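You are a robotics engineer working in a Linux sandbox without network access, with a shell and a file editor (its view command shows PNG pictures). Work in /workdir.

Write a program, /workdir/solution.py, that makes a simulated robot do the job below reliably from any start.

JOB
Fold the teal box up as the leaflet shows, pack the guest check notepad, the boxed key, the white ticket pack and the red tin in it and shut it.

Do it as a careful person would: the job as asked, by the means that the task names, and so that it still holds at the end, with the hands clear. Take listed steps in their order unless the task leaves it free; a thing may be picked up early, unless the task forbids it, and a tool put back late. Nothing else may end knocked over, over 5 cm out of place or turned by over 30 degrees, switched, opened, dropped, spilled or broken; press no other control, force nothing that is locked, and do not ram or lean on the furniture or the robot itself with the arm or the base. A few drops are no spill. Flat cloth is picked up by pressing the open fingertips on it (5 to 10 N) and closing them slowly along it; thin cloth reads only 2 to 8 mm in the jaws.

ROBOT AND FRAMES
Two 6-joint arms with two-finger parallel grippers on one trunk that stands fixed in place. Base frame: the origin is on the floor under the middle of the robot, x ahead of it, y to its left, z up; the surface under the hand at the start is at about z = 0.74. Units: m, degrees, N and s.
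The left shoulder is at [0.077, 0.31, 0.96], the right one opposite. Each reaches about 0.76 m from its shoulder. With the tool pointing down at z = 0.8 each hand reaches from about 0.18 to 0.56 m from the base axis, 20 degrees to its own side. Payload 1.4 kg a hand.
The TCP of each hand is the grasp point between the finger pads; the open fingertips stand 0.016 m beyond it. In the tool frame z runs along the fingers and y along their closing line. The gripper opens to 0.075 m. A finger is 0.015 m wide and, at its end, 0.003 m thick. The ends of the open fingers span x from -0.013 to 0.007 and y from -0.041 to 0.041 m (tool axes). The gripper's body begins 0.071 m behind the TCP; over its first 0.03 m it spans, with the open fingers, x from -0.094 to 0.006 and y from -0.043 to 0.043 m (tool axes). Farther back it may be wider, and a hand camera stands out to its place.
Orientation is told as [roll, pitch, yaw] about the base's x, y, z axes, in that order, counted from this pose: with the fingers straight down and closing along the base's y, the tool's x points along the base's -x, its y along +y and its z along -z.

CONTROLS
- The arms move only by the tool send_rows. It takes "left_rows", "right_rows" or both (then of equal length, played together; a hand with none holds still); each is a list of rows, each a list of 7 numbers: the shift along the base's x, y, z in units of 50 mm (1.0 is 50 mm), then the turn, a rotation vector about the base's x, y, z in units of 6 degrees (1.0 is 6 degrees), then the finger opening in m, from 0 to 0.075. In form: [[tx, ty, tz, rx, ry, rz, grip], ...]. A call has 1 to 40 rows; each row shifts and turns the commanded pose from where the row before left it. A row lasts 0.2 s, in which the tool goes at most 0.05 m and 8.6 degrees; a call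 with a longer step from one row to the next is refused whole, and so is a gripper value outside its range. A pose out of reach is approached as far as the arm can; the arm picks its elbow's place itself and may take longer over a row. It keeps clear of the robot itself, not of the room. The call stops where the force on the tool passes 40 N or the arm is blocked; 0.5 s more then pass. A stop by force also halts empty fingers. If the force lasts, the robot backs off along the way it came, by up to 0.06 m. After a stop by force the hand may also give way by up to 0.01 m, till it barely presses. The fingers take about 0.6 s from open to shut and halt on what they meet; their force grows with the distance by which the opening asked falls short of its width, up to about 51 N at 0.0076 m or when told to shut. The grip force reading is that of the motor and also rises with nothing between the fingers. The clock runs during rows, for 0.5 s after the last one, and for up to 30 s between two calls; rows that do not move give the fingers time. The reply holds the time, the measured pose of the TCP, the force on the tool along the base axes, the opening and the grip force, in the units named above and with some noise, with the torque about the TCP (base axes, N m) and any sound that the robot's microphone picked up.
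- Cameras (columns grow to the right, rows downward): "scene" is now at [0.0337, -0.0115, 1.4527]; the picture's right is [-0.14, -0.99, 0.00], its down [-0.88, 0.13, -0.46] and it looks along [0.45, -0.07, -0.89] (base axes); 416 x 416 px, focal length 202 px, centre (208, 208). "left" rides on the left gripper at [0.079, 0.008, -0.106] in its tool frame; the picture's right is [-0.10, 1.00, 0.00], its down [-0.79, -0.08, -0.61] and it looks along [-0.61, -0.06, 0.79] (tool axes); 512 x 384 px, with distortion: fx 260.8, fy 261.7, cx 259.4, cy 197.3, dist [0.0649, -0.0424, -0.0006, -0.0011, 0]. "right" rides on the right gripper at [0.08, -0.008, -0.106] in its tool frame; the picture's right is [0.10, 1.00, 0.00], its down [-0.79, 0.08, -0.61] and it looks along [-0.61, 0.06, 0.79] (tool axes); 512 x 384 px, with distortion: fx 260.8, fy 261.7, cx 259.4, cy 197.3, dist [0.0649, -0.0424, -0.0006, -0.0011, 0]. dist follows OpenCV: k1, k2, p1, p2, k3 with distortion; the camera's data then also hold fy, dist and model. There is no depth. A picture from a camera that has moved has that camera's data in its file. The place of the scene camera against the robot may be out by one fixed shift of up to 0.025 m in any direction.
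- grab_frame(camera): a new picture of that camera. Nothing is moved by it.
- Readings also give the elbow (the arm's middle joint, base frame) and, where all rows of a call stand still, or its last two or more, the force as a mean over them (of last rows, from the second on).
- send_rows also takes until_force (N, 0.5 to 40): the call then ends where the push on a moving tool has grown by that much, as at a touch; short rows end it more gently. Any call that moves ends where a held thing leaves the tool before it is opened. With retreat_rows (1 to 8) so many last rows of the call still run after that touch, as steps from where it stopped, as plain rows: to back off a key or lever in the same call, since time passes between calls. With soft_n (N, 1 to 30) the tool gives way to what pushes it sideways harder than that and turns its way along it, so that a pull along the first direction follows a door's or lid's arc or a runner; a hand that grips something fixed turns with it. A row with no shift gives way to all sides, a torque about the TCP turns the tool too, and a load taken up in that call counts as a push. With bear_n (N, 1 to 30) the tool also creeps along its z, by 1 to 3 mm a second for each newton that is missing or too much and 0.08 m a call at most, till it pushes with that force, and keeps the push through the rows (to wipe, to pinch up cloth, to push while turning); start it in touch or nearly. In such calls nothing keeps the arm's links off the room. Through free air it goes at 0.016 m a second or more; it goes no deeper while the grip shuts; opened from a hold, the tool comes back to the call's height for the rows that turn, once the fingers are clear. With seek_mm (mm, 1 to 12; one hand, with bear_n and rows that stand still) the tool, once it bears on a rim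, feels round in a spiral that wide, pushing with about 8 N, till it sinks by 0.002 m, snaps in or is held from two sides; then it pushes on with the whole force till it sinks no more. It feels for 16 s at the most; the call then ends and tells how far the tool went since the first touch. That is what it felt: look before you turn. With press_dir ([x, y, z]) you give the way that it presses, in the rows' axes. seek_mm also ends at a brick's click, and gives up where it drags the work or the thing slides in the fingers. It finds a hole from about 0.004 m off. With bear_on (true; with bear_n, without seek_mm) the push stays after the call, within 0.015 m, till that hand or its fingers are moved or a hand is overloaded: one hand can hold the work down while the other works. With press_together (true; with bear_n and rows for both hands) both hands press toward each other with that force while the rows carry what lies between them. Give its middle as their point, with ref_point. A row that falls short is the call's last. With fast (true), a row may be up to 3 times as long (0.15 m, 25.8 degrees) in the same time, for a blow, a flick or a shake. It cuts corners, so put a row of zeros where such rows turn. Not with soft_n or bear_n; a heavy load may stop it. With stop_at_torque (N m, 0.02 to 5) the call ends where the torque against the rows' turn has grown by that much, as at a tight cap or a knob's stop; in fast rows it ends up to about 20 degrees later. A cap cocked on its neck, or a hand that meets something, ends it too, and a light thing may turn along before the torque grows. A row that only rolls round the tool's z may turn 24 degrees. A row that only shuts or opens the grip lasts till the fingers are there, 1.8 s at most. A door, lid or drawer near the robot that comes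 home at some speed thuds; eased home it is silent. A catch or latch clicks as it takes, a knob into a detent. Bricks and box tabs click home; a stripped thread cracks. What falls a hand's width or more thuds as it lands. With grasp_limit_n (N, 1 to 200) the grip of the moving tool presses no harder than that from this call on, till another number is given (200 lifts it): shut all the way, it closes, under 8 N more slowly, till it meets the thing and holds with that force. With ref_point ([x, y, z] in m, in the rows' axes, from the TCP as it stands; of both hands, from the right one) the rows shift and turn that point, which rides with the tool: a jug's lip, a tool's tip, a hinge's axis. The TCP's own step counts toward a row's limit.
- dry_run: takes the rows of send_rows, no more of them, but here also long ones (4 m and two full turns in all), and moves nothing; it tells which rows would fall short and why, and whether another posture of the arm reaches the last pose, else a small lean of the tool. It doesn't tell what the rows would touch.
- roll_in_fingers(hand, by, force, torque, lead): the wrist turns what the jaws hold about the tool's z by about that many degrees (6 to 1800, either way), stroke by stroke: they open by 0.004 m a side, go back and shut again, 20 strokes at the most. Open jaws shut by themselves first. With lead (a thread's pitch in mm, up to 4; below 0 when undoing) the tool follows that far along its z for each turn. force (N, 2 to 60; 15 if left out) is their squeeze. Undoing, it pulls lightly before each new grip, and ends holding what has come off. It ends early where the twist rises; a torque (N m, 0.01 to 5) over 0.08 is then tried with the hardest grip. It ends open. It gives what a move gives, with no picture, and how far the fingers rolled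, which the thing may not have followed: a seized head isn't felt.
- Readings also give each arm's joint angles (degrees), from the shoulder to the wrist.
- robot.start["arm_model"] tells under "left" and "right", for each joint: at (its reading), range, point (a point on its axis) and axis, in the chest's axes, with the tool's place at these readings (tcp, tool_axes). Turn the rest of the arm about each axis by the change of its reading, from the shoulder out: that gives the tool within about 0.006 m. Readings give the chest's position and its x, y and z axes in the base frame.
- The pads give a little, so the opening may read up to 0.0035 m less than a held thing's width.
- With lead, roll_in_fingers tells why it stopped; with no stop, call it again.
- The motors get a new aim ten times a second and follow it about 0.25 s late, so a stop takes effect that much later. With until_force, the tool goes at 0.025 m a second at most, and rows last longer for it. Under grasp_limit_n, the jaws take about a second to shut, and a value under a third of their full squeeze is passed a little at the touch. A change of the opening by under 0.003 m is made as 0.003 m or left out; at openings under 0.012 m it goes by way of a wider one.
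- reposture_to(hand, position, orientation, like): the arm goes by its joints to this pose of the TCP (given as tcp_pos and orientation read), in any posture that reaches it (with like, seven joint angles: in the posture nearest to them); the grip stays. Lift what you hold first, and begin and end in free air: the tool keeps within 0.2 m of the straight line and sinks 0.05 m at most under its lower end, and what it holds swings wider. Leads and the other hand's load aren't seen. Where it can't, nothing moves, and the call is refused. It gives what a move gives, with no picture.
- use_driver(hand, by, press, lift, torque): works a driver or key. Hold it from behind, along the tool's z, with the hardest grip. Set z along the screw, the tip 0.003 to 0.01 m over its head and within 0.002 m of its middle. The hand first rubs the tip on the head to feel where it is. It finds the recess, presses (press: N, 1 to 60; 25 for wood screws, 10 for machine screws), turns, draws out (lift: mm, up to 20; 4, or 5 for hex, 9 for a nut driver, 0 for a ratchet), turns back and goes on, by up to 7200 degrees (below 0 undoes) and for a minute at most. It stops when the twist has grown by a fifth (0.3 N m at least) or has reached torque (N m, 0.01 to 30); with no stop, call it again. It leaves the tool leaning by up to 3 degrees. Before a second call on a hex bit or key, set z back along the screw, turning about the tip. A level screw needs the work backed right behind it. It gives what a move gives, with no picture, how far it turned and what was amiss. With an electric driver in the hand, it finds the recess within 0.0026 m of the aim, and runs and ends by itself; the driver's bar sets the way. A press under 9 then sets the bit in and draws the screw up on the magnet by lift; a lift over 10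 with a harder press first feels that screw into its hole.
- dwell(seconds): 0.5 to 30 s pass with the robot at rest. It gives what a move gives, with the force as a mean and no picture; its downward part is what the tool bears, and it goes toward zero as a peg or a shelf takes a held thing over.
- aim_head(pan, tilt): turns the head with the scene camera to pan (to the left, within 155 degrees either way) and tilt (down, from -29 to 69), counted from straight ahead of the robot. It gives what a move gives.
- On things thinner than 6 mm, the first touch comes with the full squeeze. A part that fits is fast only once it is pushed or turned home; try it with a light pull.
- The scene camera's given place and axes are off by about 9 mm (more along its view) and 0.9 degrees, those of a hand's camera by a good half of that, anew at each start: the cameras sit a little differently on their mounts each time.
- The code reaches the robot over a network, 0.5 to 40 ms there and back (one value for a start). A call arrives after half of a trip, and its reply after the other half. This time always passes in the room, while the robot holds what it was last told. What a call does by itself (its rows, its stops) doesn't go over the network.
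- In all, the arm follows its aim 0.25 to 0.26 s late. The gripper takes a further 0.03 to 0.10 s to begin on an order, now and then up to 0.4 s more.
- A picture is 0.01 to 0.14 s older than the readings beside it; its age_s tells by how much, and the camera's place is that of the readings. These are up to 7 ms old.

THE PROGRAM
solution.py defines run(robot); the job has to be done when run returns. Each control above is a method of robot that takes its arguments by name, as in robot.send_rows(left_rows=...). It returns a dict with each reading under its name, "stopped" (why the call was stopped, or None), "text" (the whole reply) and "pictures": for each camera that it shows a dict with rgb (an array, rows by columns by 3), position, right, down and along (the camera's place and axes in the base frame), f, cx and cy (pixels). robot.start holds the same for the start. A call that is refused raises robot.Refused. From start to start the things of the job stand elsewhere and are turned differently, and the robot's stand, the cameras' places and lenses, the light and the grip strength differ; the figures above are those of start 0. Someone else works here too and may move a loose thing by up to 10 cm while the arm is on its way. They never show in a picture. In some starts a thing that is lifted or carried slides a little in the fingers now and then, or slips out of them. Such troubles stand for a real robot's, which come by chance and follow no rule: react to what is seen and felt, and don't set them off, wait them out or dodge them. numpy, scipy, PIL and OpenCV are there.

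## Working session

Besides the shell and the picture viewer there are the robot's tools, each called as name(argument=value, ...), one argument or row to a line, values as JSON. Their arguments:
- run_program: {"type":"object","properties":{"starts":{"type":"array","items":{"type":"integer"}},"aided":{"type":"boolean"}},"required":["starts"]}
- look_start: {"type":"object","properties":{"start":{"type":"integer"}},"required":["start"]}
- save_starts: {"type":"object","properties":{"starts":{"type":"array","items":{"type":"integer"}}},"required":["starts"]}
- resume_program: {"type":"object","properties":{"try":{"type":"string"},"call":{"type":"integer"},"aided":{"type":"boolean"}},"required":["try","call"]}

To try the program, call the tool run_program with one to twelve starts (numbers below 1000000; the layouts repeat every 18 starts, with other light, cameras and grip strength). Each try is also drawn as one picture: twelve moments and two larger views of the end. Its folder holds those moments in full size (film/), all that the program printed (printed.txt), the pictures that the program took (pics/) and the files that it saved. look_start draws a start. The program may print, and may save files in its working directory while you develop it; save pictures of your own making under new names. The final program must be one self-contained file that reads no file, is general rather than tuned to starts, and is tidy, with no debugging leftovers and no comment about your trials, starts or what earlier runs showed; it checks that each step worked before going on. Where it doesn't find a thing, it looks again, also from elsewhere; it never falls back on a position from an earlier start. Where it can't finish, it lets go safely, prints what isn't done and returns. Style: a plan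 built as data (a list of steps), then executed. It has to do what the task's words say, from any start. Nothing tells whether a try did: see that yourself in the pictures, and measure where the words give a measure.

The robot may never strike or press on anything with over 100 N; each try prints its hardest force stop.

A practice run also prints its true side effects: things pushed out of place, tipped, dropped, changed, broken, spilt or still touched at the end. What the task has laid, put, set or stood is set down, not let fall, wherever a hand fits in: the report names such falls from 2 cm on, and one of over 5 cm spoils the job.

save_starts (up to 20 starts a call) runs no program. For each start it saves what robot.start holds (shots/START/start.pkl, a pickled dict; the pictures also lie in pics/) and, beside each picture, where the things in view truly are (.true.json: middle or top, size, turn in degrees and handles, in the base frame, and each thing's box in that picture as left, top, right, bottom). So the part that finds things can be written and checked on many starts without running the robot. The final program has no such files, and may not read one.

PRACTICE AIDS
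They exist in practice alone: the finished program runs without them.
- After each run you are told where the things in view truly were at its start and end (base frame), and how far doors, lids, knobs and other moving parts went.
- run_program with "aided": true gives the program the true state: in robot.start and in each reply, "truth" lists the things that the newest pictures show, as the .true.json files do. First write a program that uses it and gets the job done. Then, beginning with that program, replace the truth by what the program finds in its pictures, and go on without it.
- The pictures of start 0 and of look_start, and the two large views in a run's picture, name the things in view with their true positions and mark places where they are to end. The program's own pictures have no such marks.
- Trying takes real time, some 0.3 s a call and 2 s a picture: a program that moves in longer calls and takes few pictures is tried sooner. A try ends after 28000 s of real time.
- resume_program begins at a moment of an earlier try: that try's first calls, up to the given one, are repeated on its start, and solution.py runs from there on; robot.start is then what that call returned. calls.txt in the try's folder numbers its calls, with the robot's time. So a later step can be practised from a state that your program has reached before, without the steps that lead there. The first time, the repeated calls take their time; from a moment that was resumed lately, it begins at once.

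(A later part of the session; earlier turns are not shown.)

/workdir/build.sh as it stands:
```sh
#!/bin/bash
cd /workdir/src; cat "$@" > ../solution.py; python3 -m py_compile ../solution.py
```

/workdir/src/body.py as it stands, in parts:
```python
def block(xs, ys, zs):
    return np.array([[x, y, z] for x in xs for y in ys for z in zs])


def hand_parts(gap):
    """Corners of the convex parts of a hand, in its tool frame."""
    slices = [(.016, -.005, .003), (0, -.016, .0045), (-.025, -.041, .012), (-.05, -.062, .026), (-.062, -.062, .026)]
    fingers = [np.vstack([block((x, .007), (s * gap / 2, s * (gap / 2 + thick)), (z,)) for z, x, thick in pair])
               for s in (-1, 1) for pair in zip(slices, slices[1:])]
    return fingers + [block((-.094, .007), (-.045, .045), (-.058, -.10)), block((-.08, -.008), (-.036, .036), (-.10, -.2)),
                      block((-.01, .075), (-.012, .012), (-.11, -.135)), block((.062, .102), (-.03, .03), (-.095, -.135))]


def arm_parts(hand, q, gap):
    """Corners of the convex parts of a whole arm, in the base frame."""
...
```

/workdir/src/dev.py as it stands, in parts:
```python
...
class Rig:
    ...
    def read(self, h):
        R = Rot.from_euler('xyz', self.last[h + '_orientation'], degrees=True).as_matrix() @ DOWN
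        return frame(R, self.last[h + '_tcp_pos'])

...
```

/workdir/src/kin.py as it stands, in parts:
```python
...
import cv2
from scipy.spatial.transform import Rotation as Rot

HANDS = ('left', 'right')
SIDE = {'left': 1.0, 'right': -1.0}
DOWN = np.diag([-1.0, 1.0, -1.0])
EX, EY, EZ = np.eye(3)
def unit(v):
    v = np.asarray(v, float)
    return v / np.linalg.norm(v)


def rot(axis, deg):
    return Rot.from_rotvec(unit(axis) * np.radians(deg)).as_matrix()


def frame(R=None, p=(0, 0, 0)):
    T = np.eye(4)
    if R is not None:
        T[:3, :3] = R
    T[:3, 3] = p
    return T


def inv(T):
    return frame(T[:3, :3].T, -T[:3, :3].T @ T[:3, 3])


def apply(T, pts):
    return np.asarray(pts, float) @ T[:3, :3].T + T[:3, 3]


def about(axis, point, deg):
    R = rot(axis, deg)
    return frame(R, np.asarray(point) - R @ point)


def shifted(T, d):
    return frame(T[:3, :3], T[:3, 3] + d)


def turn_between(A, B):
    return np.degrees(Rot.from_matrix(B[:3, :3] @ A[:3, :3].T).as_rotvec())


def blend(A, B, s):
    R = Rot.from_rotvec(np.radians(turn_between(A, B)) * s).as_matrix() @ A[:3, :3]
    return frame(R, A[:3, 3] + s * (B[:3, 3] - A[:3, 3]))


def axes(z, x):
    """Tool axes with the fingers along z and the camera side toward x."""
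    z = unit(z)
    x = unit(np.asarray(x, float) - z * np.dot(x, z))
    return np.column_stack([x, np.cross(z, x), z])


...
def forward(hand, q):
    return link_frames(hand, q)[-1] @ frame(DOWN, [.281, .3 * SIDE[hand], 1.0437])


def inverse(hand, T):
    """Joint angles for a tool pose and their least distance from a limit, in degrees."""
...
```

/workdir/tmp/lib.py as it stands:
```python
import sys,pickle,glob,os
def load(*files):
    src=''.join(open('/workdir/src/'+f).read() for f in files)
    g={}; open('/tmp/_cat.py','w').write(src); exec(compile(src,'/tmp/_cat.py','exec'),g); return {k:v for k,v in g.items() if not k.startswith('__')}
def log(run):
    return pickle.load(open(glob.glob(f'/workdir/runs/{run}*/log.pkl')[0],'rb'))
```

View /workdir/tmp/a.png

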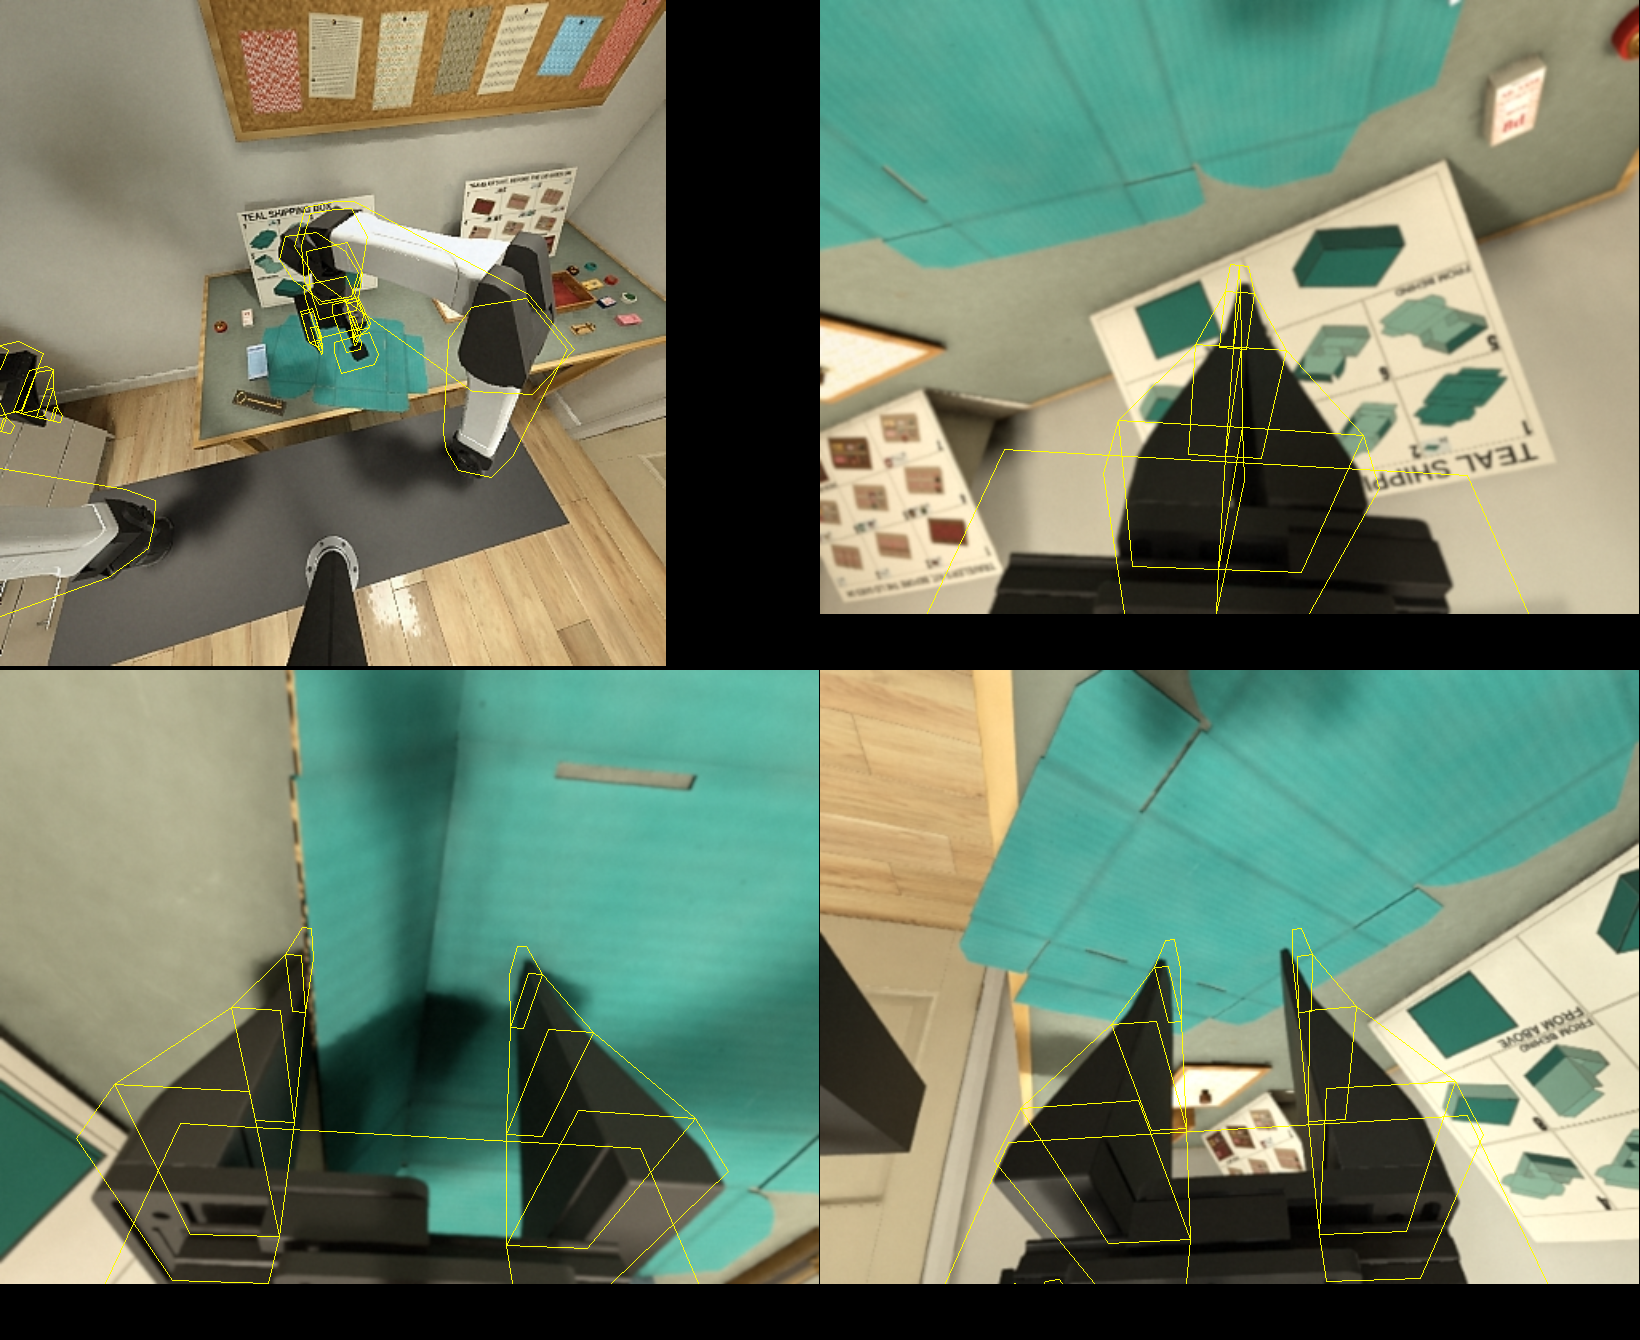

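```bash
cd /workdir; cp src/dev.py src/dev_old.py
cat > src/cam.py <<'E'


TABLE = 0.74


class View:
    """A picture with its lens, the place of its camera and the pixels that the arms leave free."""

    def __init__(self, pic):
        self.rgb = np.ascontiguousarray(pic['rgb'])
        self.f = np.array([pic['f'], pic.get('fy') or pic['f']], float)
        self.c = np.array([pic['cx'], pic['cy']], float) - 0.5
        self.dist = np.zeros(5) if pic.get('dist') is None else np.array(pic['dist'], float)
        R = np.column_stack([pic['right'], pic['down'], pic['along']])
        self.T = frame(Rot.from_matrix(R).as_matrix(), pic['position'])
        self.free = np.zeros(self.rgb.shape[:2], np.uint8)
        self.free[2:-2, 2:-2] = 1
        self.smooth = cv2.GaussianBlur(self.rgb.astype(np.float32), (0, 0), 0.7)
        r, g, b = np.moveaxis(self.smooth, 2, 0)
        self.teal = (g + b - 2 * r) / (r + g + b + 20)
        self.light = np.log(g + 10)

    def pixels(self, P):
        """Pixels of points given in the camera's own axes."""
        z = np.maximum(P[..., 2], 1e-3)
        x, y = np.clip(P[..., 0] / z, -30, 30), np.clip(P[..., 1] / z, -30, 30)
        k1, k2, p1, p2, k3 = self.dist
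        r2 = np.minimum(x * x + y * y, 2.0)
        g = 1 + r2 * (k1 + r2 * (k2 + r2 * k3))
        u = np.stack([x * g + 2 * p1 * x * y + p2 * (r2 + 2 * x * x), y * g + p1 * (r2 + 2 * y * y) + 2 * p2 * x * y], -1)
        return np.where(P[..., 2:] > 1e-3, u * self.f + self.c, -1e4)

    def project(self, pts):
        return self.pixels(apply(inv(self.T), pts))

    def rays(self, uv):
        K = np.array([[self.f[0], 0, self.c[0]], [0, self.f[1], self.c[1]], [0, 0, 1]])
        xy = cv2.undistortPoints(np.asarray(uv, float).reshape(-1, 1, 2), K, self.dist).reshape(-1, 2)
        return np.column_stack([xy, np.ones(len(xy))]) @ self.T[:3, :3].T

    def on_plane(self, uv, z):
        d = self.rays(uv)
        return self.T[:3, 3] + d * ((z - self.T[2, 3]) / d[:, 2:])

    def hide(self, parts, margin):
        """Marks the pixels that convex bodies cover as not free."""
        for part in parts:
            P = apply(inv(self.T), part)
            near, far = P[P[:, 2] <= .02], P[P[:, 2] > .02]
            if len(far):
                cuts = [a + (b - a) * (.02 - a[2]) / (b[2] - a[2]) for a in near for b in far]
                hull = cv2.convexHull(self.pixels(np.vstack([far, *cuts])).astype(np.int32))
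                cv2.fillConvexPoly(self.free, hull, 0)
                cv2.polylines(self.free, [hull], True, 0, 2 * margin)


def sample(image, uv):
    uv = uv.astype(np.float32)
    return cv2.remap(image, uv[..., 0], uv[..., 1], cv2.INTER_LINEAR)


def grid(T, xs, ys):
    """Points of a frame's plane: rows along its x, columns along its y."""
    X, Y = np.meshgrid(xs, ys, indexing='ij')
    return apply(T, np.stack([X, Y, 0 * X], -1))
E
cat > src/box.py <<'E'


# The box, in its own frame: origin under the middle of the floor panel, y toward the lid, z up.
CARD = 0.002
HX, HY, WALL = 0.101, 0.0745, 0.055
EAR_Y, EAR_END = 0.0722, 0.1313
LID_Y, LID_END, LID_X = 0.1297, 0.2716, 0.0973
TOP_Y, INNER_Y, INNER_END = -0.1296, -0.134, -0.1873
WING_X, FLAP_END = 0.1455, 0.3195


def _panels():
    """name: (parent, point on the crease, axis of the crease, outline as it lies flat)."""
    def strip(x0, y0, x1, y1):
        return [(-x0, y0), (x0, y0), (x1, y1), (-x1, y1)]
    P = {'floor': (None, (0, 0), EZ, strip(HX, -HY, HX, HY)),
         'front': ('floor', (0, -HY), -EX, strip(HX, -HY, HX, TOP_Y)),
         'top': ('front', (0, TOP_Y), -EX, strip(.099, TOP_Y, .099, INNER_Y)),
         'inner': ('top', (0, INNER_Y), -EX, strip(.0985, INNER_Y, .0955, INNER_END)),
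         'back': ('floor', (0, HY), EX, strip(HX, HY, HX, LID_Y)),
         'lid': ('back', (0, LID_Y), EX, strip(LID_X, LID_Y, LID_X, LID_END)),
         'flap': ('lid', (0, LID_END), EX, strip(.094, LID_END, .081, FLAP_END))}
    wing = [(LID_X, .1335), (.1135, .1405), (.126, .1535), (.137, .170), (WING_X, .189), (WING_X, .2487), (LID_X, .2675)]
    ear = [(.1035, EAR_Y), (.1545, EAR_Y), (.1545, .113), (.144, EAR_END), (.1035, EAR_END)]
    for s, n in ((-1, '-'), (1, '+')):
        P['side' + n] = ('floor', (s * HX, 0), -s * EY, [(s * HX, -EAR_Y), (s * .156, -EAR_Y), (s * .156, EAR_Y), (s * HX, EAR_Y)])
        P['wing' + n] = ('lid', (s * LID_X, 0), -s * EY, [(s * x, y) for x, y in wing])
        for t, e in ((-1, 'front ear'), (1, 'back ear')):
            P[e + n] = ('side' + n, (0, t * EAR_Y), t * EX, [(s * x, t * y) for x, y in ear])
    return {name: (parent, np.array([*point, CARD / 2]), axis, np.array(outline))
            for name, (parent, point, axis, outline) in P.items()}


PANELS = _panels()
NAMES = list(PANELS)


def carried_by(name):
    """The creases between a panel and the floor."""
    return [] if name == 'floor' else [name] + carried_by(PANELS[name][0])


def depth_inside(outline, xy):
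    """How far points lie inside a convex outline; below zero outside it."""
    along = np.roll(outline, -1, 0) - outline
    inward = np.column_stack([-along[:, 1], along[:, 0]]) / np.linalg.norm(along, axis=1)[:, None]
    inward *= np.sign(np.dot(outline.mean(0) - outline[0], inward[0]))
    return (xy @ inward.T - (outline * inward).sum(1)).min(-1)


class Box:
    """Where the box lies and how far each of its creases is bent."""

    def __init__(self, T, angles=None):
        self.T = T
        self.angles = dict.fromkeys(NAMES[1:], 0.0) if angles is None else dict(angles)
        self.frames = {'floor': T}
        for name, (parent, point, axis, _) in list(PANELS.items())[1:]:
            self.frames[name] = self.frames[parent] @ about(axis, point, self.angles[name])

    def bent(self, angles):
        return Box(self.T, {**self.angles, **angles})

    def at(self, T):
        return Box(T, self.angles)

    def corners(self, name):
        outline = PANELS[name][3]
        return apply(self.frames[name], np.column_stack([outline, np.full(len(outline), CARD / 2)]))

    def hides(self, eye, pts, slack=0.004):
        """Which points have card between them and the eye."""
        hidden = np.zeros(len(pts), bool)
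        far = np.linalg.norm(pts - eye, axis=1)
        for name, F in self.frames.items():
            e, P = apply(inv(F), eye), apply(inv(F), pts)
            s = (CARD / 2 - e[2]) / (P[:, 2] - e[2] + 1e-12)
            hidden |= (s > 0) & ((1 - s) * far > slack) & (depth_inside(PANELS[name][3], e[:2] + s[:, None] * (P - e)[:, :2]) > 0)
        return hidden
E
cat > src/fit.py <<'E'


def _rim():
    """Points along the outlines of the panels: panel, place, outward normal, and whether it is a crease."""
    rows = []
    for k, (name, (_, _, _, outline)) in enumerate(PANELS.items()):
        for a, b in zip(outline, np.roll(outline, -1, 0)):
            count = int(np.linalg.norm(b - a) / .005)
            normal = unit([b[1] - a[1], a[0] - b[0]])
            normal *= np.sign(np.dot(a - outline.mean(0), normal))
            for p in a + np.outer((np.arange(count) + .5) / max(count, 1), b - a):
                beyond = [n for n in NAMES if depth_inside(PANELS[n][3], p + normal * .0005) > 0]
                if not beyond or beyond[0] == PANELS[name][0]:
                    rows.append((k, [*p, 0], [*normal, 0], bool(beyond)))
    return [np.array(column) for column in zip(*rows)]


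RIM_PANEL, RIM_POINT, RIM_NORMAL, RIM_CREASE = _rim()
RIM_MOVED = np.array([[n in carried_by(name) for n in NAMES[1:]] for name in NAMES])[RIM_PANEL]


def rim_in_view(view, box):
    """The rim points that the picture should show: number, place, pixel, outward direction in the picture."""
    F = np.array([box.frames[n] for n in NAMES])[RIM_PANEL]
    eye, up = view.T[:3, 3], F[:, :3, 2]
    face = np.sign(((eye - F[:, :3, 3]) * up).sum(1))[:, None]
    P = np.einsum('nij,nj->ni', F[:, :3, :3], RIM_POINT) + F[:, :3, 3] + up * (1 + face) * CARD / 2
    N = np.einsum('nij,nj->ni', F[:, :3, :3], RIM_NORMAL)
    uv = view.project(P)
    level = np.array([0] + [abs(box.angles[n]) < 12 for n in NAMES[1:]], bool)[RIM_PANEL]
    k = np.flatnonzero((sample(view.free, uv[None])[0] > 0) & (~RIM_CREASE | (level & (face[:, 0] > 0))))
    k = k[~box.hides(eye, P[k])]
    P, N, up, face, uv = P[k], N[k], up[k], face[k], uv[k]
    along = view.project(P + .001 * np.cross(N, up)) - uv
    out = np.column_stack([-along[:, 1], along[:, 0]]) / (np.linalg.norm(along, axis=1)[:, None] + 1e-9)
    cut_shows = ((eye - P) * N).sum(1)[:, None] > 0
    out *= np.sign(((view.project(P + .001 * (N - .5 * cut_shows * face * up)) - uv) * out).sum(1))[:, None]
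    return k, P, uv, out


def profiles(image, uv, out, steps):
    """The picture along short lines across an edge, averaged a little along it."""
    S = uv[:, None] + out[:, None] * steps[:, None]
    along = np.column_stack([-out[:, 1], out[:, 0]])[:, None]
    return np.mean([sample(image, S + k * along).astype(np.float32) for k in (-1.2, 0, 1.2)], 0)


def peaks(response, steps, reach):
    """For each line the offset of its best peak near the middle, and the peak's height."""
    inner = response[:, 1:-1]
    is_peak = (inner >= response[:, :-2]) & (inner >= response[:, 2:]) & (abs(steps[1:-1]) <= reach)
    j = (np.minimum(inner, 4) * is_peak * np.exp(-(steps[1:-1] / reach) ** 2)).argmax(1) + 1
    n = np.arange(len(j))
    a, b, c = response[n, j - 1], response[n, j], response[n, j + 1]
    return steps[j] + .5 * np.clip(.5 * (a - c) / (a - 2 * b + c - 1e-9), -.5, .5), b * is_peak[n, j - 1]


def rim_offsets(view, k, uv, out, reach):
    """By how many pixels the picture's edges lie outside the model's, and which were found."""
    steps = np.arange(-reach - 4, reach + 4.1, .5)
    teal, light, free = (profiles(image, uv, out, steps) for image in (view.teal, view.light, view.free))
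    cut = -ndimage.gaussian_filter1d(teal, 2, order=1) / .012 * (ndimage.maximum_filter1d(teal, 11) > .3)
    crease = ndimage.gaussian_filter1d(light, 2.5, order=2) / .0012 * (ndimage.minimum_filter1d(teal, 13) > .2)
    response = np.where(RIM_CREASE[k, None], crease * (reach <= 5), cut) * (ndimage.minimum_filter1d(free, 7) > .9)
    offset, height = peaks(response, steps, reach)
    return offset, height > 1


def twist(x):
    return frame(Rot.from_rotvec(x[3:6]).as_matrix(), x[:3])


def untwist(T):
    return np.r_[T[:3, 3], Rot.from_matrix(T[:3, :3]).as_rotvec()]


def rim_slopes(view, box, k, P, uv, out):
    """How the rim points move across their edges with the box's pose and with each crease."""
    G = np.stack([((view.project(P + 1e-4 * e) - uv) * out).sum(1) / 1e-4 for e in np.eye(3)], 1)
    R = box.T[:3, :3]
    bends = [(np.cross(box.frames[n][:3, :3] @ PANELS[n][2], P - apply(box.frames[n], PANELS[n][1])) * G).sum(1) for n in NAMES[1:]]
    return np.hstack([G @ R, np.cross(P - box.T[:3, 3], G) @ R, np.column_stack(bends) * RIM_MOVED[k]])


def fit_box(views, start, pose_sigma, angle_sigma, reaches):
    """Draws the model onto the edges in the pictures. Gives it, the share of its rim that was met, and the information."""
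    sigma = np.r_[pose_sigma[:3], np.radians(pose_sigma[3:]), np.radians([angle_sigma.get(n, .01) for n in NAMES[1:]])]
    x, box, share, info = np.zeros(len(sigma)), start, 0.0, np.zeros((len(sigma),) * 2)
    for reach in reaches:
        slopes, offsets, expected = [], [], 0
        for view in views:
            k, P, uv, out = rim_in_view(view, box)
            if len(k) > 3:
                offset, found = rim_offsets(view, k, uv, out, reach)
                slopes.append(rim_slopes(view, box, k, P, uv, out)[found])
                offsets.append(offset[found])
                expected += np.sum(~RIM_CREASE[k] | found)
        if not slopes:
            return start, 0.0, 0 * info
        J, r, step = np.vstack(slopes), np.concatenate(offsets), 0 * x
        for scale in np.maximum(reach * np.array([.5, .3, .2, .15]), .5):
            weight = 1 / (scale ** 2 + (r - J @ step) ** 2) ** 2 * scale ** 2 / 4
            info = J.T @ (J * weight[:, None])
            step = np.linalg.solve(info + np.diag(sigma ** -2), J.T @ (weight * r) - x / sigma ** 2)
        x += step
        box = Box(start.T @ twist(x), {n: start.angles[n] + d for n, d in zip(NAMES[1:], np.degrees(x[6:]))})
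        share = np.sum(abs(r - J @ step) < 1.2) / max(expected, 40)
    return box, share, info


def place_by_outline(view, box, turns, span, cell=0.004):
    """Lays the box's outline over the teal patch in the picture, as both fall on the table."""
    n, m = int((span + .42) / cell), int(.42 / cell)
    middle, eye = np.array([*box.T[:2, 3], TABLE + CARD]), view.T[:3, 3]
    steps = np.arange(-n, n + 1) * cell
    uv = view.project(grid(frame(None, middle), steps, steps))
    votes = np.clip((sample(view.teal, uv) - .33) * 10, -1, 1) * sample(view.free, uv)
    best = (-np.inf, box)
    for turn in turns:
        turned = box.at(about(EZ, middle, turn) @ box.T)
        shape = np.zeros((2 * m + 1,) * 2, np.uint8)
        for name in NAMES:
            P = turned.corners(name) - eye
            P = eye + P * (middle[2] - eye[2]) / np.minimum(P[:, 2:], -.02) - middle
            cv2.fillConvexPoly(shape, np.round((P[:, 1::-1] / cell + m) * 8).astype(np.int32), 1, shift=3)
        match = cv2.matchTemplate(votes.astype(np.float32), shape.astype(np.float32), cv2.TM_CCORR)
        i, j = np.unravel_index(match.argmax(), match.shape)
        score = match[i, j] * cell ** 2
        if score > best[0]:
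            best = (score, box.at(shifted(turned.T, np.array([i + m - n, j + m - n, 0]) * cell)))
    return best[1], best[0]
E
sed -i 's/^from scipy.spatial.transform import Rotation as Rot/from scipy import ndimage\nfrom scipy.optimize import least_squares\nfrom scipy.spatial.transform import Rotation as Rot/' src/kin.py
python3 - <<'E'
import re
p='/workdir/src/body.py';s=open(p).read()
s=s.replace("block((-.094, .007), (-.045, .045), (-.058, -.10))","block((-.094, .007), (-.045, .045), (-.069, -.10))").replace("(-.062, -.062, .026)","(-.069, -.062, .026)")
open(p,'w').write(s)
E
cd tmp; cat > t1.py <<'E'
from lib import *
import json,time
globals().update(load('kin.py','body.py','cam.py','box.py','fit.py'))
np.set_printoptions(precision=3,suppress=True,linewidth=200)
def readpose(r,h): return frame(Rot.from_euler('xyz',r[h+'_orientation'],degrees=True).as_matrix()@DOWN,r[h+'_tcp_pos'])
for k in range(18):
    d=pickle.load(open(f'../shots/{k}/start.pkl','rb'));v=View(d['pictures']['scene'])
    for h in HANDS: v.hide(arm_parts(h,inverse(h,readpose(d,h))[0],.075),4)
    b=[t for t in json.load(open(f'../shots/{k}/pics/000_scene.true.json'))['things'] if t['name']=='teal box'][0]
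    t0=time.time()
    box,sc=place_by_outline(v,Box(frame(None,[.42,-.15,TABLE])),range(0,360,4),.35)
    t1=time.time()
    box,share,info=fit_box([v],box,(.03,.03,.015,1,1,5),{},(6,4,3,3,2,2))
    print(k,round(sc,3),round(share,2),(box.T[:3,3]-b['centre'])*1000,round(np.degrees(np.arctan2(box.T[1,0],box.T[0,0]))-b['yaw'],1),round(t1-t0,2),round(time.time()-t1,2))
E
python3 t1.py
```

```text
0 0.043 0.87 [-5.616  5.865  0.041] -0.7 0.29 0.03
1 0.036 0.7 [11.528 -8.192  8.945] 0.4 0.27 0.03
2 0.058 0.88 [ 11.299 -14.794  17.769] -1.4 0.26 0.03
3 0.033 0.88 [-8.464  3.671 16.222] -0.2 0.26 0.02
4 0.047 0.88 [-15.475  -6.986   4.957] -0.5 0.27 0.03
5 0.04 0.8 [-22.645   2.384  13.542] 0.6 0.27 0.02
6 0.046 0.58 [  10.076 -121.525    1.898] 183.4 0.27 0.03
7 0.039 0.84 [-3.317 -3.532 -2.56 ] -0.6 0.27 0.03
8 0.055 0.86 [-6.756 -2.136  4.131] -0.9 0.27 0.03
9 0.028 0.86 [15.794  3.097  5.33 ] 0.4 0.27 0.02
10 0.061 0.78 [-1.036 -1.378 13.22 ] -0.3 0.27 0.02
11 0.0 0.37 [162.443  76.278  -1.786] 54.2 0.28 0.02
12 0.078 0.84 [-3.772 15.133  9.408] 0.3 0.28 0.04
13 0.045 0.9 [-4.932  6.655 -0.791] -1.6 0.28 0.03
14 0.043 0.85 [ 6.7    0.002 16.445] -0.0 0.29 0.03
15 0.039 0.81 [-1.106  4.954 13.04 ] 0.4 0.28 0.03
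16 0.027 0.8 [ -2.231 -20.644 -13.048] -0.4 0.29 0.03
17 0.075 0.86 [-16.228   7.711   0.085] 0.7 0.29 0.03
```

```bash
cd /workdir/tmp; cat > t2.py <<'E'
from lib import *
import json,time
globals().update(load('kin.py','body.py','cam.py','box.py','fit.py'))
np.set_printoptions(precision=2,suppress=True,linewidth=200)
def readpose(r,h): return frame(Rot.from_euler('xyz',r[h+'_orientation'],degrees=True).as_matrix()@DOWN,r[h+'_tcp_pos'])
for k in range(18):
    d=pickle.load(open(f'../shots/{k}/start.pkl','rb'))
    b=[t for t in json.load(open(f'../shots/{k}/pics/000_scene.true.json'))['things'] if t['name']=='teal box'][0]
    B=frame(rot(EZ,b['yaw']),b['centre']);o=[]
    for c in('scene','right'):
        v=View(d['pictures'][c])
        for h in HANDS: v.hide(arm_parts(h,inverse(h,readpose(d,h))[0],.075),4)
        for P in(grid(B,np.arange(-.08,.08,.005),np.arange(-.15,.28,.005)),grid(frame(None,B[:3,3]),np.arange(.18,.21,.005),np.arange(-.15,.28,.005))):
            uv=v.project(P);m=sample(v.free,uv)>0
            o+=[np.median(sample(v.smooth,uv)[m],0).round(),np.percentile(sample(v.teal,uv)[m],[25,50,90])] if m.any() else ['-']
    print(k,*o)
E
python3 t2.py
```

```text
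0 [ 70. 150. 145.] [0.39 0.4  0.43] [111. 113.  99.] [-0.04 -0.03 -0.02] [ 67. 143. 135.] [0.38 0.39 0.43] [118. 118. 102.] [-0.07 -0.06 -0.04]
1 [ 81. 170. 161.] [0.37 0.39 0.43] [141. 141. 122.] [-0.09 -0.04 -0.03] [ 78. 179. 178.] [0.42 0.44 0.47] [146. 161. 147.] [0.04 0.04 0.04]
2 [38. 92. 88.] [0.43 0.45 0.49] [104. 106.  93.] [-0.03 -0.03 -0.02] [ 55. 130. 131.] [0.43 0.45 0.49] [122. 123. 114.] [-0.05 -0.04  0.  ]
3 [ 55. 124. 115.] [0.39 0.41 0.45] [233. 223. 200.] [-0.07 -0.06 -0.05] [ 88. 176. 167.] [0.36 0.38 0.42] [193. 185. 163.] [-0.07 -0.06  0.29]
4 [ 75. 160. 156.] [0.39 0.41 0.45] [116. 120. 108.] [-0.01 -0.01  0.  ] [ 81. 170. 168.] [0.38 0.4  0.44] [ 74. 152. 149.] [0.2  0.39 0.43]
5 [ 71. 164. 166.] [0.43 0.45 0.49] [121. 129. 118.] [-0.33  0.03  0.04] [ 70. 158. 159.] [0.41 0.43 0.46] [125. 137. 127.] [0.03 0.03 0.04]
6 [ 74. 158. 163.] [0.41 0.42 0.45] [136. 140. 134.] [0.01 0.01 0.01] [ 89. 182. 184.] [0.38 0.4  0.43] [143. 149. 141.] [-0.01 -0.01  0.34]
7 [ 70. 154. 157.] [0.41 0.43 0.45] [128. 136. 129.] [0.01 0.01 0.06] [ 96. 190. 181.] [0.35 0.37 0.39] [168. 166. 146.] [-0.05 -0.05 -0.04]
8 [ 63. 138. 136.] [0.4  0.42 0.46] [146. 153. 141.] [0.   0.   0.01] [109. 219. 215.] [0.37 0.38 0.43] [177. 186. 169.] [-0.  0.  0.]
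9 [ 63. 141. 132.] [0.37 0.41 0.45] [170. 171. 152.] [-0.04 -0.03 -0.03] [ 85. 172. 164.] [0.37 0.39 0.45] [151. 155. 136.] [-0.03 -0.02 -0.02]
10 [ 51. 131. 144.] [0.48 0.5  0.53] [ 93. 101. 103.] [0.03 0.06 0.07] [ 72. 160. 170.] [0.42 0.44 0.47] [137. 142. 139.] [-0.02  0.02  0.03]
11 [106. 188. 180.] [0.31 0.31 0.35] [158. 149. 131.] [-0.08 -0.08 -0.08] [111. 210. 207.] [0.34 0.36 0.4 ] [174. 178. 161.] [-0.02 -0.02 -0.01]
12 [ 74. 161. 158.] [0.4  0.43 0.47] [145. 152. 138.] [-0.   -0.    0.06] [ 87. 187. 183.] [0.39 0.41 0.46] [165. 172. 156.] [-0. -0.  0.]
13 [ 75. 163. 160.] [0.4  0.42 0.45] [34. 70. 63.] [0.24 0.34 0.41] [ 94. 195. 189.] [0.38 0.4  0.43] [209. 206. 188.] [-0.04 -0.03  0.11]
14 [ 59. 128. 122.] [0.38 0.41 0.45] [138. 140. 124.] [-0.03 -0.03 -0.02] [ 80. 162. 157.] [0.36 0.38 0.42] [129. 129. 115.] [-0.04 -0.03 -0.03]
15 [ 64. 141. 129.] [0.38 0.4  0.43] [ 92. 129. 113.] [0.01 0.17 0.4 ] [ 76. 155. 136.] [0.34 0.36 0.38] [138. 138. 111.] [-0.08 -0.07 -0.01]
16 [ 64. 135. 130.] [0.37 0.4  0.45] [197. 188. 170.] [-0.07 -0.06 -0.04] [ 82. 165. 161.] [0.36 0.38 0.43] [198. 188. 172.] [-0.06 -0.06 -0.04]
17 [ 75. 169. 174.] [0.44 0.45 0.49] [124. 138. 132.] [0.05 0.05 0.05] [ 87. 187. 191.] [0.4  0.42 0.46] [153. 166. 157.] [0.03 0.03 0.04]
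```

```bash
cd /workdir; sed -i 's/maximum_filter1d(teal, 11) > .3)/maximum_filter1d(teal, 11) > .22)/; s/minimum_filter1d(teal, 13) > .2)/minimum_filter1d(teal, 13) > .15)/; s/(sample(view.teal, uv) - .33) \* 10/(sample(view.teal, uv) - .2) * 10/' src/fit.py
cat > src/rig.py <<'E'


class Failed(Exception):
    """A step that did not come off."""


OPEN = 0.075
TIP = 0.016


def tip_pose(R, point, y=0.0):
    """The tool pose that has the end of the fingers, y off their middle, at a point."""
    return frame(R, np.asarray(point) - R @ np.array([0, y, TIP]))


def reach_margin(hand, poses):
    return min(inverse(hand, T)[1] for T in poses)


class Rig:
    """The two arms and the cameras. Its poses are real ones: the motors' readings put right by the calibration."""

    def __init__(self, robot):
        self.robot = robot
        self.reply = robot.start
        self.offsets = {h: np.zeros(6) for h in HANDS}
        self.mounts = {camera: np.eye(4) for camera in (*HANDS, 'scene')}
        self.aim = {h: self.read_pose(h) for h in HANDS}
        self.grip = {h: float(np.clip(self.gap(h), 0, OPEN)) for h in HANDS}

    def call(self, control, **arguments):
        try:
            self.reply = {**self.reply, 'stopped': None, **getattr(self.robot, control)(**arguments)}
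        except self.robot.Refused as refusal:
            raise Failed(f'{control} was refused: {refusal}') from None
        return self.reply

    def gap(self, hand):
        return self.reply[hand + '_finger_gap']

    def force(self, hand):
        return np.array(self.reply[hand + '_contact_force'])

    def read_pose(self, hand):
        R = Rot.from_euler('xyz', self.reply[hand + '_orientation'], degrees=True).as_matrix()
        return frame(R @ DOWN, self.reply[hand + '_tcp_pos'])

    def to_real(self, hand, T):
        return forward(hand, inverse(hand, T)[0] + self.offsets[hand])

    def to_motor(self, hand, T):
        q = inverse(hand, T)[0]
        return forward(hand, q - self.offsets[hand]) @ inv(forward(hand, q)) @ T

    def pose(self, hand):
        return self.to_real(hand, self.read_pose(hand))

    def target(self, hand):
        return self.to_real(hand, self.aim[hand])

    def joints(self, hand):
        return inverse(hand, self.pose(hand))[0]

    def move(self, paths, grip=None, step=0.04, turn=7.0, rest=0, **options):
        """Takes the hands through lists of poses, in step with each other. Tells whether they got to the end."""
        self.grip.update(grip or {})
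        paths = {**{h: [] for h in grip or {}}, **paths}
        count = max(max(map(len, paths.values())), 1)
        legs = {h: [self.aim[h]] + [self.to_motor(h, T) for T in path] for h, path in paths.items()}
        legs = {h: way + way[-1:] * (count + 1 - len(way)) for h, way in legs.items()}
        poses = {h: [self.aim[h]] for h in paths}
        for i in range(count):
            pieces = max(max(np.linalg.norm(way[i + 1][:3, 3] - way[i][:3, 3]) / step,
                             np.linalg.norm(turn_between(way[i], way[i + 1])) / turn, 1) for way in legs.values())
            pieces = int(np.ceil(pieces - 1e-6))
            for h, way in legs.items():
                poses[h] += [blend(way[i], way[i + 1], (j + 1) / pieces) for j in range(pieces)]
        rows = {h: [[*((b[:3, 3] - a[:3, 3]) / .05).tolist(), *(turn_between(a, b) / 6).tolist(), float(self.grip[h])]
                    for a, b in zip(way, way[1:] + way[-1:] * rest)] for h, way in
                ((h, way + way[-1:] * rest) for h, way in poses.items())}
        total = len(next(iter(poses.values()))) - 1 + rest
        for first in range(0, total, 40):
            reply = self.call('send_rows', **{h + '_rows': r[:total][first:first + 40] for h, r in rows.items()}, **options)
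            if reply['stopped'] or 'out of reach' in reply['text']:
                self.aim.update({h: self.read_pose(h) for h in paths})
                return False
        self.aim.update({h: way[-1] for h, way in poses.items()})
        return True

    def route(self, hand, T, height):
        """A way through free air: straight up to a height, over by the joints, straight down."""
        ends = [self.target(hand), T]
        for k, end in enumerate(list(ends)):
            for part in (1, .75, .5, .25, 0):
                ends[k] = shifted(end, EZ * part * max(height - end[2, 3], 0))
                if inverse(hand, ends[k])[1] > 1:
                    break
        a, b = (inverse(hand, end)[0] for end in ends)
        count = int(max(np.abs(b - a).max() / 7, np.linalg.norm(ends[1][:3, 3] - ends[0][:3, 3]) / .035)) + 1
        over = [forward(hand, a + (b - a) * s) for s in np.linspace(0, 1, count + 1)]
        lowest = min(end[2, 3] for end in ends)
        return [shifted(P, EZ * max(lowest - P[2, 3], 0)) for P in over] + [T]

    def travel(self, targets, height=TABLE + .13, **options):
        if not self.move({h: self.route(h, T, height) for h, T in targets.items()}, step=.048, turn=8.4, **options):
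            raise Failed(f"an arm was stopped on its way: {self.reply['stopped'] or 'out of reach'}")

    def park_pose(self, hand):
        return frame(rot(EZ, 30 * SIDE[hand]) @ DOWN, [.24, .45 * SIDE[hand], 1.0])

    def park(self, *hands):
        self.travel({h: self.park_pose(h) for h in hands})

    def look(self, camera):
        view = View(self.call('grab_frame', camera=camera)['pictures'][camera])
        view.camera, view.told = camera, view.T
        view.tool = self.read_pose(camera) if camera in HANDS else None
        view.T = self.camera_pose(view)
        for hand in HANDS:
            view.hide(arm_parts(hand, self.joints(hand), self.gap(hand)), 4 if camera == 'scene' else 7)
        return view

    def camera_pose(self, view):
        if view.tool is None:
            return view.told @ self.mounts['scene']
        return self.to_real(view.camera, view.tool) @ inv(view.tool) @ view.told @ self.mounts[view.camera]
E
python3 - <<'E'
p='/workdir/src/rig.py';s=open(p).read()
a=s.index("        rows = {h: [[*((b");b=s.index("            if reply['stopped']")
s=s[:a]+'''        rows = {h + '_rows': [[*((b[:3, 3] - a[:3, 3]) / .05).tolist(), *(turn_between(a, b) / 6).tolist(), float(self.grip[h])]
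                              for a, b in zip(way, way[1:])] + [[0.0] * 6 + [float(self.grip[h])]] * rest
                for h, way in poses.items()}
        for first in range(0, max(map(len, rows.values())), 40):
            reply = self.call('send_rows', **{name: r[first:first + 40] for name, r in rows.items()}, **options)
'''+s[b:]
open(p,'w').write(s)
E
cat > src/calib.py <<'E'


# Leans of the hand (outward, sideways, about itself) from which it looks at the flat box to learn its own errors.
SURVEY = {'right': [(0, 0, 0), (-22, 0, -85), (10, 35, -30), (-25, -30, 25), (28, -20, 70), (0, 10, 100), (-12, -40, -50)],
          'left': [(0, 0, 0), (-15, 10, 60), (25, 30, 20), (5, -30, -25), (35, -10, -45), (10, 0, -85), (-10, 20, -20)]}


def leaning(hand, point, outward, sideways, spin):
    """Tool axes for a hand near a point, counted from the plane of its arm."""
    pan = np.degrees(np.arctan2(point[1] - .3 * SIDE[hand], point[0] - .06))
    return rot(EZ, pan) @ rot(EY, -outward) @ rot(EX, sideways) @ rot(EZ, spin) @ DOWN


def survey_pose(hand, box, lean, lens):
    """A pose with that lean from which the hand's camera sees much of the box's outline."""
    rim = apply(box.T, RIM_POINT[~RIM_CREASE])
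    mount = inv(lens.tool) @ lens.told
    options = []
    for x in np.arange(.2, .56, .04):
        for y in np.arange(-.5, .25, .05):
            for z in (.13, .19):
                T = frame(leaning(hand, (x, y), *lean), (x, y, TABLE + z))
                body = apply(T, np.vstack(hand_parts(OPEN)))
                if inverse(hand, T)[1] > 8 and body[:, 0].max() < rim[:, 0].max() and SIDE[hand] * y > -.2:
                    P = apply(inv(T @ mount), rim)
                    seen = sample(lens.free, lens.pixels(P)[None])[0] > 0
                    options.append((np.sum(seen / np.linalg.norm(P, axis=1)), T))
    return max(options, key=lambda option: option[0])[1] if options else None


def sighting(view, box, turns, span):
    """The flat box as one picture has it: its pose in the camera's axes and a weight, or None."""
    rough, _ = place_by_outline(view, box, turns, span)
    reaches = (6, 4, 3, 3, 2, 2) if view.camera == 'scene' else (20, 14, 10, 7, 5, 4, 3, 3)
    found, share, info = fit_box([view], rough, (.03, .03, .03, 4, 4, 5), {}, reaches)
    if share < .55:
        return None
    unexplained = np.diag(np.r_[[.0006] * 3, [.002] * 3] ** 2)
    spread = np.linalg.inv(info[:6, :6] + np.eye(6)) + unexplained
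    return view, inv(view.T) @ found.T, np.linalg.cholesky(np.linalg.inv(spread)).T


def solve_calibration(rig, sightings, box):
    """Sets the joint offsets and camera mounts that make all sightings agree, and gives the box's place."""
    sigma = np.r_[[1.2, 1.2, 1.2, 3, 3, 3] * 2, [.004, .004, .004, .007, .007, .007] * 2,
                  [.015, .015, .015, .012, .012, .012], .2, .2, 30, .002]
    start = frame(rot(EZ, yaw_of(box.T)), [*box.T[:2, 3], TABLE])

    def adopt(u):
        p = u * sigma
        rig.offsets = {'left': p[:6], 'right': p[6:12]}
        rig.mounts = {'left': twist(p[12:18]), 'right': twist(p[18:24]), 'scene': twist(p[24:30])}
        return start @ frame(rot(EZ, p[32]), [p[30], p[31], p[33]])

    def misfit(u):
        T = adopt(u)
        errors = [W @ untwist(inv(rig.camera_pose(view) @ seen) @ T) for view, seen, W in sightings]
        return np.concatenate([e / (1 + e @ e / 40) ** .25 for e in errors] + [u])

    return box.at(adopt(least_squares(misfit, np.zeros(len(sigma)), ftol=1e-4).x))


def calibrate(rig):
    """Finds the flat box and uses it as the target that shows the errors of the arms and cameras."""
    rig.travel({h: rig.park_pose(h) for h in HANDS}, grip=dict.fromkeys(HANDS, OPEN))
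    rig.call('aim_head', pan=-10, tilt=60)
    first = sighting(rig.look('scene'), Box(frame(None, [.42, -.15, TABLE])), range(0, 360, 4), .35)
    if first is None:
        raise Failed('the flat box was not found')
    sightings = [first]
    box = Box(first[0].T @ first[1])
    for hand in ('right', 'left'):
        lens = rig.look(hand)
        for lean in SURVEY[hand]:
            T = survey_pose(hand, box, lean, lens)
            if T is not None:
                rig.travel({hand: T}, rest=2)
                seen = sighting(rig.look(hand), box, range(-12, 13, 3), .06)
                if seen is not None:
                    sightings.append(seen)
                    box = solve_calibration(rig, sightings, box)
        rig.park(hand)
    rig.sightings = sightings
    return box
E
cat >> src/kin.py <<'E'


def yaw_of(T):
    return np.degrees(np.arctan2(T[1, 0], T[0, 0]))
E
cat > src/dev.py <<'E'


import pickle, time, traceback, sys
LOG = []
TRUE = {}
np.set_printoptions(precision=3, suppress=True, linewidth=200)
TN = {'front': 'front wall', 'top': 'wall top', 'inner': 'inner wall', 'back': 'back wall', 'lid': 'lid', 'flap': 'lid flap'}
for _n, _w in (('-', 'left'), ('+', 'right')):
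    TN.update({'side' + _n: _w + ' side', 'wing' + _n: _w + ' lid wing', 'front ear' + _n: _w + ' front ear', 'back ear' + _n: _w + ' back ear'})
_call = Rig.call


def _logged(self, control, **kw):
    r = _call(self, control, **kw)
    if control == 'grab_frame':
        for t in r.get('truth') or []:
            TRUE[t['name']] = t
    rec = {k: v for k, v in r.items() if k not in ('pictures', 'truth')}
    if control == 'grab_frame':
        rec['pictures'] = {kw['camera']: r['pictures'][kw['camera']]}
        rec['truth'] = r.get('truth')
        rec['true'] = dict(TRUE)
    f = sys._getframe(1)
    stack = []
    while f and len(stack) < 6:
        stack.append(f.f_code.co_name)
        f = f.f_back
    rec.update(control=control, args=kw, aim={h: self.aim[h].copy() for h in HANDS}, offsets=dict(self.offsets), mounts=dict(self.mounts), stack=stack)
    LOG.append(rec)
    if control == 'send_rows' and (r['stopped'] or 'out of reach' in r['text']) and 'until_force' not in kw:
        print('  !', len(LOG), stack[1:4], r['stopped'], [l[:150] for l in r['text'].split('\n') if 'reach' in l or 'meet' in l])
    for l in r['text'].split('\n'):
        if control != 'grab_frame' and any(w in l.lower() for w in ('click', 'thud', 'sound', 'heard', 'crack')):
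            print('  sound', len(LOG), l[:150])
    return r


Rig.call = _logged


def true_box():
    b = TRUE['teal box']
    return Box(frame(rot(EZ, b['yaw']), [*b['centre'][:2], TABLE]), {n: TRUE.get('teal box ' + t, {}).get('now', 0.0) for n, t in TN.items()})


def run(robot):
    rig = Rig(robot)
    try:
        main(rig)
    except Exception:
        traceback.print_exc(file=sys.stdout)
    finally:
        pickle.dump(LOG, open('log.pkl', 'wb'))
E
cat > src/e7.py <<'E'


def main(rig):
    box = calibrate(rig)
    t = true_box()
    print(len(rig.sightings), 'box err', (box.T[:3, 3] - t.T[:3, 3]) * 1000, round(yaw_of(box.T) - yaw_of(t.T), 2))
    for h in HANDS:
        print(h, rig.offsets[h], untwist(rig.mounts[h]) * [1000, 1000, 1000, 57, 57, 57])
    pickle.dump([(v.camera, v.told, v.tool, s, W) for v, s, W in rig.sightings], open('sight.pkl', 'wb'))
E
./build.sh kin.py body.py cam.py box.py fit.py rig.py calib.py dev.py e7.py; cd tmp; python3 t1.py | cut -c1-60 | sed -n '7p;12p'
```

```text
6 0.068 0.86 [-16.876   7.177 -14.398] 0.2 0.32 0.04
11 0.013 0.94 [ 4.69  -3.322  1.989] 0.9 0.34 0.02
```

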